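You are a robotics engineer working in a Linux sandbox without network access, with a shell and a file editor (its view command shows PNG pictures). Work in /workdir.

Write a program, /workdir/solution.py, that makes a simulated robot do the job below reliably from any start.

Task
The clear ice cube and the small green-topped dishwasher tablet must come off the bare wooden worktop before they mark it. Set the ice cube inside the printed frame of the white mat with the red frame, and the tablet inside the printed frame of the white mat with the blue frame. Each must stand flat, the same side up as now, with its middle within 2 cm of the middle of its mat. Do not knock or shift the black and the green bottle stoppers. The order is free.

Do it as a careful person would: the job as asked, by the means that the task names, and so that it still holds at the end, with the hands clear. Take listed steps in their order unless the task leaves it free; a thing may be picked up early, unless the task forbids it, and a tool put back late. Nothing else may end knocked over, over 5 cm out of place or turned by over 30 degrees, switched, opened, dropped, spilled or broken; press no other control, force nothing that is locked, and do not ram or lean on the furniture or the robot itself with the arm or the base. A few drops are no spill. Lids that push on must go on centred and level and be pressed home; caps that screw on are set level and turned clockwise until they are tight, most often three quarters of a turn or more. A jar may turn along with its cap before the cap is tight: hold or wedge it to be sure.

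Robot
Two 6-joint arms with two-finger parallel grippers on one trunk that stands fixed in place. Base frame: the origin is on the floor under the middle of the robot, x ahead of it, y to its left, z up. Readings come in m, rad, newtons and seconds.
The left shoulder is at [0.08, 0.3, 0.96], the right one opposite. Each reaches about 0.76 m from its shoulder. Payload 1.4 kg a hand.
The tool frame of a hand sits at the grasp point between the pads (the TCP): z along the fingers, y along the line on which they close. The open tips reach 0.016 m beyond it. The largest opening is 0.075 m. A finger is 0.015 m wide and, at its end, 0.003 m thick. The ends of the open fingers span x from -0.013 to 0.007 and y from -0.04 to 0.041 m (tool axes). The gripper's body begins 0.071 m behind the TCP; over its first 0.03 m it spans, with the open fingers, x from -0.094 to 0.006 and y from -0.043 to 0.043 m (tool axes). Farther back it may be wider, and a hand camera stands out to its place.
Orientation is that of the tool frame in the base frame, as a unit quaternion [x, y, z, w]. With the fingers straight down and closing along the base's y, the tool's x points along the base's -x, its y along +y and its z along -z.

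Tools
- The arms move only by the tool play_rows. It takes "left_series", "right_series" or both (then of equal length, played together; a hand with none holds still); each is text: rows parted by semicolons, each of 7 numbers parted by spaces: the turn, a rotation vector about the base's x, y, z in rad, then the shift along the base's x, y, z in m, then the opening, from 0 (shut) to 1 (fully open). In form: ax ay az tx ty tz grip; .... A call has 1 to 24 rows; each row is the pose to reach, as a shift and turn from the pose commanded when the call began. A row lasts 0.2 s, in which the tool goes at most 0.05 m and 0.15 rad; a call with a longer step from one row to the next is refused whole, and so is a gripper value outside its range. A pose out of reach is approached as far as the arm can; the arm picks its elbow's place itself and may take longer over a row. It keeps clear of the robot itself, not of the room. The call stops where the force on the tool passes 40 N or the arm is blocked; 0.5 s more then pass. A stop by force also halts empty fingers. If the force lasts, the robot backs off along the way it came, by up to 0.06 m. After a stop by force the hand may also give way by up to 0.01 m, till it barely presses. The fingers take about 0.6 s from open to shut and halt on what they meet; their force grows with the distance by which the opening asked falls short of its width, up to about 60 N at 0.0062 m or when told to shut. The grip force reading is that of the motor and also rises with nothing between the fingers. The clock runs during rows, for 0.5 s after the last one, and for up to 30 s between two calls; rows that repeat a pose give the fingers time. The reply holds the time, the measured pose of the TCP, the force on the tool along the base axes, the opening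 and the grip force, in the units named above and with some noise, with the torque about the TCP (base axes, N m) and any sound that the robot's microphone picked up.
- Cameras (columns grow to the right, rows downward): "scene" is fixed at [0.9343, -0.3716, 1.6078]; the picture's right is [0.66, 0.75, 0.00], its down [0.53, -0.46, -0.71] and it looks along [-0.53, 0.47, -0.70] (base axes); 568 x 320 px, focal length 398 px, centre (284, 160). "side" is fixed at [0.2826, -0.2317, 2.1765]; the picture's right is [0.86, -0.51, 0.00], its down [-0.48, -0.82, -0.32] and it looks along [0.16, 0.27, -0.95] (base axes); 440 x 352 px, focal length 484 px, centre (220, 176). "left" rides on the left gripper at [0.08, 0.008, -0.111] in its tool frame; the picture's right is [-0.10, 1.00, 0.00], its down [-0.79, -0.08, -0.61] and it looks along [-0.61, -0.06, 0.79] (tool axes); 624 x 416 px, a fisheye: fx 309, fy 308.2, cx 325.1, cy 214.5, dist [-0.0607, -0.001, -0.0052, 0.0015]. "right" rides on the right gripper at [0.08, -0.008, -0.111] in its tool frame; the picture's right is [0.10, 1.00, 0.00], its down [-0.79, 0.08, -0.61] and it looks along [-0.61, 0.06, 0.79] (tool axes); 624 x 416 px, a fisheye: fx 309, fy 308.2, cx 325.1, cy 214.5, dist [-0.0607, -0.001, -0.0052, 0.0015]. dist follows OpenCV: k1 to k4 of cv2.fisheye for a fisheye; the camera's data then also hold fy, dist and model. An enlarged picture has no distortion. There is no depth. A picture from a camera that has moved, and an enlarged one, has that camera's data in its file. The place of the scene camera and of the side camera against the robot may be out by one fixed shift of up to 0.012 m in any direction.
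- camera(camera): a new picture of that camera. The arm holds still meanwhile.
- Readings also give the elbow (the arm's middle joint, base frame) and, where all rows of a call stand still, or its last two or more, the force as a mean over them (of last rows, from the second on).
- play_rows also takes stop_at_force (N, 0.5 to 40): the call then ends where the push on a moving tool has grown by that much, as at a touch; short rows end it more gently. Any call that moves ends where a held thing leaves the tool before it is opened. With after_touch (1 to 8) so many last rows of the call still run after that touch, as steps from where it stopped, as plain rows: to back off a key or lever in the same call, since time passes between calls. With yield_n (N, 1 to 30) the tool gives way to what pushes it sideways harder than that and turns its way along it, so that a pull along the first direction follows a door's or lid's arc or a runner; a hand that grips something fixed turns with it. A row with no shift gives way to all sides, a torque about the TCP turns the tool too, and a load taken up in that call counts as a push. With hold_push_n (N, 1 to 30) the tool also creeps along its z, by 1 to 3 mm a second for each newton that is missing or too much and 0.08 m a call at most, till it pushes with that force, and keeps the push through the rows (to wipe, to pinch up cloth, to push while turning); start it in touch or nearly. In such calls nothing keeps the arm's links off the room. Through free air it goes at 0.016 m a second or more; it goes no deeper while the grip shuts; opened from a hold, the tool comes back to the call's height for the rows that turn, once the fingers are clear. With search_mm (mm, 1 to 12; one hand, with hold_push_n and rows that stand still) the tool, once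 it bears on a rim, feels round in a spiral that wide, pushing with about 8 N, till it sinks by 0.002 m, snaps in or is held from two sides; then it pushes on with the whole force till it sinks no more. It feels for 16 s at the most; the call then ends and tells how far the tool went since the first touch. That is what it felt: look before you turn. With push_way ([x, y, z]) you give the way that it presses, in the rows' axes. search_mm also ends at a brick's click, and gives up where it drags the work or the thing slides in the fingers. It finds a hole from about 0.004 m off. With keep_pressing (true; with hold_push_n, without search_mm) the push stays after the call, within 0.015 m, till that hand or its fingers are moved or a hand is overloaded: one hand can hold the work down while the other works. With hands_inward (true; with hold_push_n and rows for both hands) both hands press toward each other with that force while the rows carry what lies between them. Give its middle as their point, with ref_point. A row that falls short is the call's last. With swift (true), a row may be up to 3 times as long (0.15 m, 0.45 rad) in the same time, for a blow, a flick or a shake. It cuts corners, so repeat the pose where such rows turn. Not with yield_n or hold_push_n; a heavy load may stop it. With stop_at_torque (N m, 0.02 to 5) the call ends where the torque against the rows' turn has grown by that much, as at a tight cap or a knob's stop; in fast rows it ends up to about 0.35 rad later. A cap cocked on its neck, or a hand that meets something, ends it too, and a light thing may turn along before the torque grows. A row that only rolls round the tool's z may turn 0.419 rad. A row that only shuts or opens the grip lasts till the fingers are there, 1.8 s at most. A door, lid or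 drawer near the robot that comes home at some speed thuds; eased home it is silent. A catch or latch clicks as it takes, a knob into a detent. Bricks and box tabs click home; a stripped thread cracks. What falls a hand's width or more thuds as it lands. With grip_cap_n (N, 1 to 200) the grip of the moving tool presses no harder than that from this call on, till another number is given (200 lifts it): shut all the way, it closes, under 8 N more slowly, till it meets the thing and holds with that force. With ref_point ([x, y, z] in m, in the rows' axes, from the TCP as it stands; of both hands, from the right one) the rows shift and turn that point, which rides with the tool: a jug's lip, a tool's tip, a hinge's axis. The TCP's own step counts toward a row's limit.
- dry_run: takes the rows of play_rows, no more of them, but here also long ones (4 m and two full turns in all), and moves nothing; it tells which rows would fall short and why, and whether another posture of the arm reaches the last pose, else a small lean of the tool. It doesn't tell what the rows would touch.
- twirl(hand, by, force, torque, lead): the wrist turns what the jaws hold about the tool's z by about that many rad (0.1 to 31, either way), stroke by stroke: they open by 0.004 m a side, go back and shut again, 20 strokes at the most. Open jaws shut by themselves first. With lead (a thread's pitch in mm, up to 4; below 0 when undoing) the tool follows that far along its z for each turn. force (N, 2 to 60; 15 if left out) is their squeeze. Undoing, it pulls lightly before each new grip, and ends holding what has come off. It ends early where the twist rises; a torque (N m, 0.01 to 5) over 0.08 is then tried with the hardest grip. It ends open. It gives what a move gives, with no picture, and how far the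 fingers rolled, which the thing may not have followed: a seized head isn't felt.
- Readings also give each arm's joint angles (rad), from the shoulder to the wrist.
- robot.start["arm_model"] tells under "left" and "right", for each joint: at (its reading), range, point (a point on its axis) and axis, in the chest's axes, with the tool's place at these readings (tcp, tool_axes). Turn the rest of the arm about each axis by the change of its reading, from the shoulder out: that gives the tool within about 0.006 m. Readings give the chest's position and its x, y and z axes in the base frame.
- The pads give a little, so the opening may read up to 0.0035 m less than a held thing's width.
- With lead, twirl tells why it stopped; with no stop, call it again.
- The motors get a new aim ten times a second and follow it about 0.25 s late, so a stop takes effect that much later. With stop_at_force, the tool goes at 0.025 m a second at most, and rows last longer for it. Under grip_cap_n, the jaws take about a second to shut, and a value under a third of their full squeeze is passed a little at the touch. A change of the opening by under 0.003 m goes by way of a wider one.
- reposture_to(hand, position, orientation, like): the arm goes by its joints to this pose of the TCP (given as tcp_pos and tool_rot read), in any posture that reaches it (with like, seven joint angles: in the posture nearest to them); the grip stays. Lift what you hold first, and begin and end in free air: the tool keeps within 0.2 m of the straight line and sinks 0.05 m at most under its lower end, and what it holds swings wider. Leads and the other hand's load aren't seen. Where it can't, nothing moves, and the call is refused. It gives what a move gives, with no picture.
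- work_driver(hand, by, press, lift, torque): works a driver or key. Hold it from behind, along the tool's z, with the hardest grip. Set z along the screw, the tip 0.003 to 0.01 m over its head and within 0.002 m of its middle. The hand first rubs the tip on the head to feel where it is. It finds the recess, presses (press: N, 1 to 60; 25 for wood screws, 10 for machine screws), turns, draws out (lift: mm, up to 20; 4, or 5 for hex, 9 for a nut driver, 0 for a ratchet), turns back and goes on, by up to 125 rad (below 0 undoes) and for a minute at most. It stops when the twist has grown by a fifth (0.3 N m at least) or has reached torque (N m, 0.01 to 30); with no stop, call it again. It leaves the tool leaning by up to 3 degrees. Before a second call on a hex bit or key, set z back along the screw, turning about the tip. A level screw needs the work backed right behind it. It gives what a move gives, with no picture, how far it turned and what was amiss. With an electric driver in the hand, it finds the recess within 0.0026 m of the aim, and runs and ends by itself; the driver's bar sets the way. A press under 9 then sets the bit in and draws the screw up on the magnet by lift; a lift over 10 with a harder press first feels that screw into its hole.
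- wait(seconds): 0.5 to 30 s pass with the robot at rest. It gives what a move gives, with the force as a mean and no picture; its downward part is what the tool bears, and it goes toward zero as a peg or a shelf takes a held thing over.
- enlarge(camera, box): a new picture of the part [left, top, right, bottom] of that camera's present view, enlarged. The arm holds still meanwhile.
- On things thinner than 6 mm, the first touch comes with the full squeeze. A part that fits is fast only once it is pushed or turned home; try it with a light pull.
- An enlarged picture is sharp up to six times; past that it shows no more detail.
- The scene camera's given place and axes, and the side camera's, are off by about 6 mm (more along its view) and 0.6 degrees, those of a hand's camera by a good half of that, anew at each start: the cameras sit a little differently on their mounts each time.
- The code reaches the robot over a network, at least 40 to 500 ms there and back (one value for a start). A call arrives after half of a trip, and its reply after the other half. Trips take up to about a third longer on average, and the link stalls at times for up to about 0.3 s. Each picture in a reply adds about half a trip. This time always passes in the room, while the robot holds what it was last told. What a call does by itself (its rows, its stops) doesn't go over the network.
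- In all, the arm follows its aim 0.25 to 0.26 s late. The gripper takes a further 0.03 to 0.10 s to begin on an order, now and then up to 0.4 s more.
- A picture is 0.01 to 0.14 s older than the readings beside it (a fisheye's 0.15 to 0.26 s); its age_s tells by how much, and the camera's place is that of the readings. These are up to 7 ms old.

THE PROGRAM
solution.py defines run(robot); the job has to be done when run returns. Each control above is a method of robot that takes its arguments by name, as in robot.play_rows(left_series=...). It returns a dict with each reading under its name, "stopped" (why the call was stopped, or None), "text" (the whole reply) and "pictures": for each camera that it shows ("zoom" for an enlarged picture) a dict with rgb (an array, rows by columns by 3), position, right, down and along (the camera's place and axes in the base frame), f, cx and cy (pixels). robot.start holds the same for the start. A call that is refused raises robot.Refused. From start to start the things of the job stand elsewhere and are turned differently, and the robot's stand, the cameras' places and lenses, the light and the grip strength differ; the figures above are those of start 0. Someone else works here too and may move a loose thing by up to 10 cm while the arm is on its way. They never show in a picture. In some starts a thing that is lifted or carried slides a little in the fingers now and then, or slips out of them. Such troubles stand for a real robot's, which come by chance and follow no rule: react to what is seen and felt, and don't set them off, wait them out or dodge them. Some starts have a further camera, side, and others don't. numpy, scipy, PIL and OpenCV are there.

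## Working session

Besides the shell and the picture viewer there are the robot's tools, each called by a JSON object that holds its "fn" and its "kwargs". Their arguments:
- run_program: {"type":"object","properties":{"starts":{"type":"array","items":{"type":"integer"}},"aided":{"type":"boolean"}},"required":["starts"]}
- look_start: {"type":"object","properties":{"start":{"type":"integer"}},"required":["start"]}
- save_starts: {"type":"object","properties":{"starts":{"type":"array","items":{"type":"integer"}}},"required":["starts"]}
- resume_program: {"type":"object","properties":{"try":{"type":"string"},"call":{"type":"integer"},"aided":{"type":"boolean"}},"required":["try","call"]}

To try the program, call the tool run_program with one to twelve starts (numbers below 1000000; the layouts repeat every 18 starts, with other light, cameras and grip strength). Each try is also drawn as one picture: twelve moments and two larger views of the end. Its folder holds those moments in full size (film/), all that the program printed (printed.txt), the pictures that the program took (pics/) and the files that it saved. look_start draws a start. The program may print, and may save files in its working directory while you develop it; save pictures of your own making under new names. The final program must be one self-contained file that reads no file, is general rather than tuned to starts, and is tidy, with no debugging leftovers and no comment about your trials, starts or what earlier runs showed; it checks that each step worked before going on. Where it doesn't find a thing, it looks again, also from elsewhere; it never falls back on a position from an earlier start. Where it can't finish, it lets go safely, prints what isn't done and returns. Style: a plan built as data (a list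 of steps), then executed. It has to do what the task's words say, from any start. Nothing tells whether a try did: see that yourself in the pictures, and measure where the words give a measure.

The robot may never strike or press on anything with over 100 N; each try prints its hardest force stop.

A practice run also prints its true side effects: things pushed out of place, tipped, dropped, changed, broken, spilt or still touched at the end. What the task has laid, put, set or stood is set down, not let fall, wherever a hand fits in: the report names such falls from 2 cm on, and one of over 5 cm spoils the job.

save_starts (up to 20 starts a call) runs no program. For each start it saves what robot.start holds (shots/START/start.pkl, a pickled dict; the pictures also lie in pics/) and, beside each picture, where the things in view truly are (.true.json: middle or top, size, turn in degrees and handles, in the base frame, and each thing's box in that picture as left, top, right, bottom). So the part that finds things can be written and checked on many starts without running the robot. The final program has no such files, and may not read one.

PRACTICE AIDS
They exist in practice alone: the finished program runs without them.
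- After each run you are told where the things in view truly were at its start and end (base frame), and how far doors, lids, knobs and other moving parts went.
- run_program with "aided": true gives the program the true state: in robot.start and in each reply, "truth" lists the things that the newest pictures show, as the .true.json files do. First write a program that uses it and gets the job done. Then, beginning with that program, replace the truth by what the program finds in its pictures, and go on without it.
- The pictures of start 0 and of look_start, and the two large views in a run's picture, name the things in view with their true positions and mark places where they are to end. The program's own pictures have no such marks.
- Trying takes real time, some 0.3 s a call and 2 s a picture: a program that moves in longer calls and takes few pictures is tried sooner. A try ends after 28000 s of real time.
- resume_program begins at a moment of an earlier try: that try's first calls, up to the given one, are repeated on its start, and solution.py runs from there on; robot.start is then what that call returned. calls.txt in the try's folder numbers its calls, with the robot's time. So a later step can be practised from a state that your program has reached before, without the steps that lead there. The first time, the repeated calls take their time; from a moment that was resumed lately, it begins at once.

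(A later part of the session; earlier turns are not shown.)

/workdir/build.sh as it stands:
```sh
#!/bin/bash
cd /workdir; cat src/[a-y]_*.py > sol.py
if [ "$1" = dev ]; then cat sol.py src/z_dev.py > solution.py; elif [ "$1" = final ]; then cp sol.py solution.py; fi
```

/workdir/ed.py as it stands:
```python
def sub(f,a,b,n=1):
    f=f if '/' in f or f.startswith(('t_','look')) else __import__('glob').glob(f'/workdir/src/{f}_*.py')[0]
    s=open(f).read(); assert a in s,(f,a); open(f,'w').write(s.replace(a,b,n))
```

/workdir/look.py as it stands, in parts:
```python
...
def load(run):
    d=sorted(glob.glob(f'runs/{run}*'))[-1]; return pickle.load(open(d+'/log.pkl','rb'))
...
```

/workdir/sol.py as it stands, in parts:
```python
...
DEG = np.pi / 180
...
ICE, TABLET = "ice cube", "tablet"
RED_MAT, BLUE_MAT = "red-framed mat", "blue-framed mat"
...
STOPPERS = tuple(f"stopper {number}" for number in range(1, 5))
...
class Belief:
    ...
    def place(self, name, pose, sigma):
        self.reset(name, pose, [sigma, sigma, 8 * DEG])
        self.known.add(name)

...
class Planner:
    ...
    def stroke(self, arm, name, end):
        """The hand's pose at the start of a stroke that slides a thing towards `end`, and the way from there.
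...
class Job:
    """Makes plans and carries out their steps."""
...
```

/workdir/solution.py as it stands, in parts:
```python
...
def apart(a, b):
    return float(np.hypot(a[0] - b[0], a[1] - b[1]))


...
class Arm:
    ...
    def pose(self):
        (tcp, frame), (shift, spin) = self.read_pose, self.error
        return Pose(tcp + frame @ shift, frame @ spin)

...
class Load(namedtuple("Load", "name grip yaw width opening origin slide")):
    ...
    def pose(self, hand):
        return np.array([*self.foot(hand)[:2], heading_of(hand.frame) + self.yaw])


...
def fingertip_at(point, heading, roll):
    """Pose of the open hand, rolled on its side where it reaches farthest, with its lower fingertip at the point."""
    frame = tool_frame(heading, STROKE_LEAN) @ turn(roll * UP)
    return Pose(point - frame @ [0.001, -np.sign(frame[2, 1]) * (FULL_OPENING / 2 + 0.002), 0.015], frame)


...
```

{"fn": "run_program", "kwargs": {"starts": [212,213,214,215,216,217,219,237,1227,4002,70010,300001]}}

```text
start 212: the program ran to its end; ended at 127 s after 90 calls; force stops 0; side effects: none; picture: runs/027_start212/film.png
truly, at the start (base frame, m): ice cube middle [0.62, -0.09, 0.926], turned -32.0 degrees; beer mat middle [0.544, 0.023, 0.911], turned -42.0 degrees; dishwasher tablet middle [0.524, -0.114, 0.918], turned 169.0 degrees; beer mat middle [0.561, -0.204, 0.911], turned 104.0 degrees; bottle stopper middle [0.663, -0.002, 0.927], turned 133.0 degrees; bottle stopper middle [0.8, -0.248, 0.927], turned -180.0 degrees; top left service counter drawer middle [0.722, 0.089, 0.779], slid to -0.0 (shut 0.0, open 0.475)
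truly, at the end (base frame, m): ice cube middle [0.541, 0.023, 0.928], turned -56.0 degrees; beer mat middle [0.544, 0.023, 0.911], turned -42.0 degrees; dishwasher tablet middle [0.56, -0.205, 0.92], turned -169.0 degrees; beer mat middle [0.561, -0.204, 0.911], turned 104.0 degrees; bottle stopper middle [0.663, -0.002, 0.927], turned 133.0 degrees; bottle stopper middle [0.8, -0.248, 0.927], turned -180.0 degrees; top left service counter drawer middle [0.722, 0.089, 0.779], slid to -0.0 (shut 0.0, open 0.475)
truly, parts that move: top left service counter drawer slides from 0 (shut) to 475 (open) mm: -0 at the start, -0 to -0 on the way, -0 at the end; second left service counter drawer slides from 0 (shut) to 475 (open) mm: 0 at the start, 0 to 0 on the way, 0 at the end
The ice cube stands on the red-framed mat.
The tablet stands on the blue-framed mat.

start 213: the program ran to its end; ended at 127 s after 99 calls; force stops 0; side effects: none; picture: runs/027_start213/film.png
truly, at the start (base frame, m): ice cube middle [0.598, 0.064, 0.926], turned -82.0 degrees; beer mat middle [0.615, 0.151, 0.911], turned -141.0 degrees; dishwasher tablet middle [0.554, -0.096, 0.918], turned 12.0 degrees; beer mat middle [0.666, -0.119, 0.911], turned 64.0 degrees; bottle stopper middle [0.682, -0.024, 0.927], turned 96.0 degrees; bottle stopper middle [0.766, -0.305, 0.927], turned -11.0 degrees
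truly, at the end (base frame, m): ice cube middle [0.618, 0.152, 0.928], turned -106.0 degrees; beer mat middle [0.615, 0.151, 0.911], turned -141.0 degrees; dishwasher tablet middle [0.667, -0.121, 0.92], turned 17.0 degrees; beer mat middle [0.666, -0.119, 0.911], turned 64.0 degrees; bottle stopper middle [0.682, -0.024, 0.927], turned 96.0 degrees; bottle stopper middle [0.766, -0.305, 0.927], turned -11.0 degrees
truly, parts that move: top left service counter drawer slides from 0 (shut) to 475 (open) mm: -0 at the start, -0 to -0 on the way, -0 at the end; second left service counter drawer slides from 0 (shut) to 475 (open) mm: 0 at the start, 0 to 0 on the way, 0 at the end; spray bottle trigger turns from 0 (shut) to 20 (open) degrees: -0 at the start, -0 to -0 on the way, -0 at the end
The ice cube stands on the red-framed mat.
The tablet stands on the blue-framed mat.

start 214: the program ran to its end; ended at 128 s after 99 calls; force stops 0; side effects: none; picture: runs/027_start214/film.png
truly, at the start (base frame, m): ice cube middle [0.535, -0.028, 0.926], turned -127.0 degrees; beer mat middle [0.558, 0.186, 0.911], turned 122.0 degrees; dishwasher tablet middle [0.605, -0.059, 0.918], turned 43.0 degrees; beer mat middle [0.531, -0.198, 0.911], turned -99.0 degrees; bottle stopper middle [0.577, 0.056, 0.927], turned -155.0 degrees; bottle stopper middle [0.706, -0.138, 0.927], turned 90.0 degrees; top left service counter drawer middle [0.722, 0.089, 0.779], slid to -0.0 (shut 0.0, open 0.475)
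truly, at the end (base frame, m): ice cube middle [0.558, 0.187, 0.928], turned -102.0 degrees; beer mat middle [0.558, 0.186, 0.911], turned 122.0 degrees; dishwasher tablet middle [0.527, -0.199, 0.92], turned 12.0 degrees; beer mat middle [0.531, -0.198, 0.911], turned -99.0 degrees; bottle stopper middle [0.577, 0.056, 0.927], turned -155.0 degrees; bottle stopper middle [0.706, -0.138, 0.927], turned 90.0 degrees
truly, parts that move: top left service counter drawer slides from 0 (shut) to 475 (open) mm: -0 at the start, -0 to -0 on the way, -0 at the end; second left service counter drawer slides from 0 (shut) to 475 (open) mm: 0 at the start, 0 to 0 on the way, 0 at the end; spray bottle trigger turns from 0 (shut) to 20 (open) degrees: -0 at the start, -0 to -0 on the way, -0 at the end
The ice cube stands on the red-framed mat.
The tablet stands on the blue-framed mat.

start 215: the program ran to its end; ended at 101 s after 92 calls; force stops 0; side effects: none; picture: runs/027_start215/film.png
truly, at the start (base frame, m): ice cube middle [0.657, -0.093, 0.926], turned -74.0 degrees; beer mat middle [0.532, 0.139, 0.911], turned 159.0 degrees; dishwasher tablet middle [0.502, -0.091, 0.918], turned 142.0 degrees; beer mat middle [0.556, -0.216, 0.911], turned -126.0 degrees; bottle stopper middle [0.692, 0.143, 0.927], turned -14.0 degrees; bottle stopper middle [0.702, -0.269, 0.927], turned -133.0 degrees; top left service counter drawer middle [0.722, 0.039, 0.779], slid to -0.0 (shut 0.0, open 0.475)
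truly, at the end (base frame, m): ice cube middle [0.531, 0.141, 0.928], turned -47.0 degrees; beer mat middle [0.532, 0.139, 0.911], turned 159.0 degrees; dishwasher tablet middle [0.558, -0.217, 0.92], turned 99.0 degrees; beer mat middle [0.556, -0.216, 0.911], turned -126.0 degrees; bottle stopper middle [0.692, 0.143, 0.927], turned -14.0 degrees; bottle stopper middle [0.702, -0.269, 0.927], turned -133.0 degrees; top left service counter drawer middle [0.722, 0.039, 0.779], slid to -0.0 (shut 0.0, open 0.475)
truly, parts that move: top left service counter drawer slides from 0 (shut) to 475 (open) mm: -0 at the start, -0 to -0 on the way, -0 at the end; second left service counter drawer slides from 0 (shut) to 475 (open) mm: 0 at the start, 0 to 0 on the way, 0 at the end; spray bottle trigger turns from 0 (shut) to 20 (open) degrees: -0 at the start, -0 to -0 on the way, -0 at the end
The ice cube stands on the red-framed mat.
The tablet stands on the blue-framed mat.

start 216: the program ran to its end; ended at 169 s after 131 calls; force stops 0; side effects: none; picture: runs/027_start216/film.png
truly, at the start (base frame, m): ice cube middle [0.557, -0.002, 0.926], turned -4.0 degrees; beer mat middle [0.543, 0.287, 0.911], turned 108.0 degrees; dishwasher tablet middle [0.582, 0.11, 0.918], turned -177.0 degrees; beer mat middle [0.594, -0.117, 0.911], turned -91.0 degrees; bottle stopper middle [0.65, 0.099, 0.927], turned -69.0 degrees; bottle stopper middle [0.612, 0.014, 0.927], turned 109.0 degrees; top left service counter drawer middle [0.722, 0.089, 0.779], slid to -0.0 (shut 0.0, open 0.475)
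truly, at the end (base frame, m): ice cube middle [0.54, 0.289, 0.928], turned 0.0 degrees; beer mat middle [0.543, 0.287, 0.911], turned 108.0 degrees; dishwasher tablet middle [0.591, -0.118, 0.92], turned 142.0 degrees; beer mat middle [0.594, -0.117, 0.911], turned -91.0 degrees; bottle stopper middle [0.65, 0.099, 0.927], turned -69.0 degrees; bottle stopper middle [0.612, 0.014, 0.927], turned 109.0 degrees
truly, parts that move: top left service counter drawer slides from 0 (shut) to 475 (open) mm: -0 at the start, -0 to -0 on the way, -0 at the end; second left service counter drawer slides from 0 (shut) to 475 (open) mm: 0 at the start, 0 to 0 on the way, 0 at the end; spray bottle trigger turns from 0 (shut) to 20 (open) degrees: -0 at the start, -0 to -0 on the way, -0 at the end
Setback: the left arm was stopped: stopped in row 5 (left hand): the held thing left the tool; the commanded pose is now the measured one.
The ice cube stands on the red-framed mat.
The tablet stands on the blue-framed mat.

start 217: the program ran to its end; ended at 114 s after 85 calls; force stops 0; side effects: none; picture: runs/027_start217/film.png
truly, at the start (base frame, m): ice cube middle [0.455, -0.011, 0.926], turned -143.0 degrees; beer mat middle [0.398, 0.175, 0.911], turned 97.0 degrees; dishwasher tablet middle [0.369, -0.123, 0.918], turned -117.0 degrees; beer mat middle [0.587, -0.098, 0.911], turned -51.0 degrees; bottle stopper middle [0.617, -0.014, 0.927], turned -96.0 degrees; bottle stopper middle [0.691, -0.162, 0.927], turned 37.0 degrees; paper bag middle [0.57, 0.58, 1.025]
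truly, at the end (base frame, m): ice cube middle [0.397, 0.177, 0.928], turned -111.0 degrees; beer mat middle [0.398, 0.175, 0.911], turned 97.0 degrees; dishwasher tablet middle [0.587, -0.099, 0.92], turned -159.0 degrees; beer mat middle [0.588, -0.098, 0.911], turned -51.0 degrees; bottle stopper middle [0.617, -0.014, 0.927], turned -96.0 degrees; bottle stopper middle [0.691, -0.162, 0.927], turned 37.0 degrees; paper bag middle [0.57, 0.58, 1.025]
truly, parts that move: top left service counter drawer slides from 0 (shut) to 475 (open) mm: -0 at the start, -0 to -0 on the way, -0 at the end; spray bottle trigger turns from 0 (shut) to 20 (open) degrees: -0 at the start, -0 to -0 on the way, -0 at the end; second left service counter drawer slides from 0 (shut) to 475 (open) mm: 0 at the start, 0 to 0 on the way, 0 at the end; aisle light switch turns from -25 (shut) to 25 (open) degrees: 25 at the start, 25 to 25 on the way, 25 at the end
The ice cube stands on the red-framed mat.
The tablet stands on the blue-framed mat.

start 219: the program ran to its end; ended at 407 s after 244 calls; force stops 0; side effects: none; picture: runs/027_start219/film.png
truly, at the start (base frame, m): ice cube middle [0.619, 0.181, 0.926], turned 76.0 degrees; beer mat middle [0.836, 0.244, 0.911], turned 73.0 degrees; dishwasher tablet middle [0.621, 0.127, 0.918], turned 14.0 degrees; beer mat middle [0.647, -0.082, 0.911], turned -94.0 degrees; bottle stopper middle [0.802, 0.027, 0.927], turned 28.0 degrees; bottle stopper middle [0.955, -0.073, 0.927], turned -96.0 degrees
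truly, at the end (base frame, m): ice cube middle [0.824, 0.245, 0.928], turned 101.0 degrees; beer mat middle [0.824, 0.246, 0.911], turned 87.0 degrees; dishwasher tablet middle [0.645, -0.085, 0.92], turned -69.0 degrees; beer mat middle [0.647, -0.082, 0.911], turned -94.0 degrees; bottle stopper middle [0.802, 0.027, 0.927], turned 28.0 degrees; bottle stopper middle [0.955, -0.073, 0.927], turned -96.0 degrees
truly, parts that move: top left service counter drawer slides from 0 (shut) to 475 (open) mm: -0 at the start, -0 to -0 on the way, -0 at the end; spray bottle trigger turns from 0 (shut) to 20 (open) degrees: -0 at the start, -0 to -0 on the way, -0 at the end; second left service counter drawer slides from 0 (shut) to 475 (open) mm: 0 at the start, 0 to 0 on the way, 0 at the end
Setback: the ice cube is not where it was.
The ice cube stands on the red-framed mat.
The tablet stands on the blue-framed mat.

start 237: the program ran to its end; ended at 283 s after 232 calls; force stops 0; side effects: none; picture: runs/027_start237/film.png
truly, at the start (base frame, m): ice cube middle [0.619, 0.181, 0.926], turned 76.0 degrees; beer mat middle [0.836, 0.244, 0.911], turned 73.0 degrees; dishwasher tablet middle [0.621, 0.127, 0.918], turned 14.0 degrees; beer mat middle [0.647, -0.082, 0.911], turned -94.0 degrees; bottle stopper middle [0.802, 0.027, 0.927], turned 28.0 degrees; bottle stopper middle [0.955, -0.073, 0.927], turned -96.0 degrees
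truly, at the end (base frame, m): ice cube middle [0.825, 0.25, 0.928], turned 100.0 degrees; beer mat middle [0.827, 0.25, 0.911], turned 87.0 degrees; dishwasher tablet middle [0.646, -0.086, 0.92], turned 22.0 degrees; beer mat middle [0.647, -0.082, 0.911], turned -94.0 degrees; bottle stopper middle [0.802, 0.027, 0.927], turned 28.0 degrees; bottle stopper middle [0.955, -0.073, 0.927], turned -96.0 degrees
truly, parts that move: top left service counter drawer slides from 0 (shut) to 475 (open) mm: -0 at the start, -0 to -0 on the way, -0 at the end; spray bottle trigger turns from 0 (shut) to 20 (open) degrees: -0 at the start, -0 to -0 on the way, -0 at the end; second left service counter drawer slides from 0 (shut) to 475 (open) mm: 0 at the start, 0 to 0 on the way, 0 at the end
The ice cube stands on the red-framed mat.
The tablet stands on the blue-framed mat.

start 1227: the program ran to its end; ended at 380 s after 274 calls; force stops 0; side effects: none; picture: runs/027_start1227/film.png
truly, at the start (base frame, m): ice cube middle [0.619, 0.181, 0.926], turned 76.0 degrees; beer mat middle [0.836, 0.244, 0.911], turned 73.0 degrees; dishwasher tablet middle [0.621, 0.127, 0.918], turned 14.0 degrees; beer mat middle [0.647, -0.082, 0.911], turned -94.0 degrees; bottle stopper middle [0.802, 0.027, 0.927], turned 28.0 degrees; bottle stopper middle [0.955, -0.073, 0.927], turned -96.0 degrees
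truly, at the end (base frame, m): ice cube middle [0.826, 0.246, 0.928], turned 97.0 degrees; beer mat middle [0.824, 0.245, 0.911], turned 86.0 degrees; dishwasher tablet middle [0.646, -0.086, 0.92], turned -70.0 degrees; beer mat middle [0.647, -0.082, 0.911], turned -94.0 degrees; bottle stopper middle [0.802, 0.027, 0.927], turned 28.0 degrees; bottle stopper middle [0.955, -0.073, 0.927], turned -96.0 degrees
truly, parts that move: top left service counter drawer slides from 0 (shut) to 475 (open) mm: -0 at the start, -0 to -0 on the way, -0 at the end; spray bottle trigger turns from 0 (shut) to 20 (open) degrees: -0 at the start, -0 to -0 on the way, -0 at the end; second left service counter drawer slides from 0 (shut) to 475 (open) mm: 0 at the start, 0 to 0 on the way, 0 at the end
Setback: the tablet has slid to the fingertips.
Setback: the left arm did not get where it was sent.
Setback: the left arm did not get where it was sent.
The ice cube stands on the red-framed mat.
The tablet stands on the blue-framed mat.

start 4002: the program ran to its end; ended at 210 s after 162 calls; force stops 0; side effects: none; picture: runs/027_start4002/film.png
truly, at the start (base frame, m): ice cube middle [0.667, 0.059, 0.926], turned 126.0 degrees; beer mat middle [0.636, 0.191, 0.911], turned -89.0 degrees; dishwasher tablet middle [0.6, -0.049, 0.918], turned 121.0 degrees; beer mat middle [0.693, -0.254, 0.911], turned -100.0 degrees; bottle stopper middle [0.787, 0.127, 0.927], turned -94.0 degrees; bottle stopper middle [0.81, -0.272, 0.927], turned 38.0 degrees
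truly, at the end (base frame, m): ice cube middle [0.638, 0.192, 0.928], turned 169.0 degrees; beer mat middle [0.636, 0.191, 0.911], turned -89.0 degrees; dishwasher tablet middle [0.693, -0.257, 0.92], turned 94.0 degrees; beer mat middle [0.693, -0.254, 0.911], turned -100.0 degrees; bottle stopper middle [0.787, 0.127, 0.927], turned -94.0 degrees; bottle stopper middle [0.81, -0.272, 0.927], turned 38.0 degrees
truly, parts that move: top left service counter drawer slides from 0 (shut) to 475 (open) mm: -0 at the start, -0 to -0 on the way, -0 at the end; spray bottle trigger turns from 0 (shut) to 20 (open) degrees: -0 at the start, -0 to -0 on the way, -0 at the end; second left service counter drawer slides from 0 (shut) to 475 (open) mm: 0 at the start, 0 to 0 on the way, 0 at the end
Setback: the ice cube is not where it was.
The ice cube stands on the red-framed mat.
The tablet stands on the blue-framed mat.

start 70010: the program ran to its end; ended at 133 s after 87 calls; force stops 0; side effects: none; picture: runs/027_start70010/film.png
truly, at the start (base frame, m): ice cube middle [0.547, -0.378, 0.926], turned 79.0 degrees; beer mat middle [0.57, -0.219, 0.911], turned 164.0 degrees; dishwasher tablet middle [0.457, -0.282, 0.918], turned -98.0 degrees; beer mat middle [0.47, -0.468, 0.911], turned -19.0 degrees; bottle stopper middle [0.674, -0.429, 0.927], turned -179.0 degrees; bottle stopper middle [0.425, -0.606, 0.927], turned 125.0 degrees
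truly, at the end (base frame, m): ice cube middle [0.57, -0.217, 0.928], turned 100.0 degrees; beer mat middle [0.57, -0.219, 0.911], turned 164.0 degrees; dishwasher tablet middle [0.47, -0.469, 0.92], turned -113.0 degrees; beer mat middle [0.47, -0.468, 0.911], turned -19.0 degrees; bottle stopper middle [0.674, -0.429, 0.927], turned -179.0 degrees; bottle stopper middle [0.425, -0.606, 0.927], turned 125.0 degrees; top left service counter drawer middle [0.609, -0.412, 0.779], slid to -0.0 (shut 0.0, open 0.475)
truly, parts that move: top left service counter drawer slides from 0 (shut) to 475 (open) mm: -0 at the start, -0 to -0 on the way, -0 at the end; second left service counter drawer slides from 0 (shut) to 475 (open) mm: 0 at the start, 0 to 0 on the way, 0 at the end; spray bottle trigger turns from 0 (shut) to 20 (open) degrees: -0 at the start, -0 to -0 on the way, -0 at the end
Setback: the ice cube is not where it was.
The ice cube stands on the red-framed mat.
The tablet stands on the blue-framed mat.

start 300001: the program ran to its end; ended at 112 s after 90 calls; force stops 0; side effects: none; picture: runs/027_start300001/film.png
truly, at the start (base frame, m): ice cube middle [0.631, 0.087, 0.926], turned 39.0 degrees; beer mat middle [0.463, 0.089, 0.911], turned 55.0 degrees; dishwasher tablet middle [0.475, -0.172, 0.918], turned 59.0 degrees; beer mat middle [0.722, -0.185, 0.911], turned 61.0 degrees; bottle stopper middle [0.683, -0.028, 0.927], turned 5.0 degrees; bottle stopper middle [0.672, -0.314, 0.927], turned -54.0 degrees; paper bag middle [0.57, 0.58, 1.025]
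truly, at the end (base frame, m): ice cube middle [0.461, 0.09, 0.928], turned 62.0 degrees; beer mat middle [0.463, 0.089, 0.911], turned 55.0 degrees; dishwasher tablet middle [0.713, -0.186, 0.92], turned 9.0 degrees; beer mat middle [0.722, -0.185, 0.911], turned 61.0 degrees; bottle stopper middle [0.683, -0.028, 0.927], turned 5.0 degrees; bottle stopper middle [0.672, -0.314, 0.927], turned -54.0 degrees; paper bag middle [0.57, 0.58, 1.025]
truly, parts that move: spray bottle trigger turns from 0 (shut) to 20 (open) degrees: -0 at the start, -0 to -0 on the way, -0 at the end; top left service counter drawer slides from 0 (shut) to 475 (open) mm: -0 at the start, -0 to -0 on the way, -0 at the end; second left service counter drawer slides from 0 (shut) to 475 (open) mm: 0 at the start, 0 to 0 on the way, 0 at the end; tasting light switch turns from -25 (shut) to 25 (open) degrees: 25 at the start, 25 to 25 on the way, 25 at the end; third left service counter drawer slides from 0 (shut) to 475 (open) mm: 0 at the start, 0 to 0 on the way, 0 at the end; counter light switch turns from -25 (shut) to 25 (open) degrees: 25 at the start, 25 to 25 on the way, 25 at the end
The ice cube stands on the red-framed mat.
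The tablet stands on the blue-framed mat.
```

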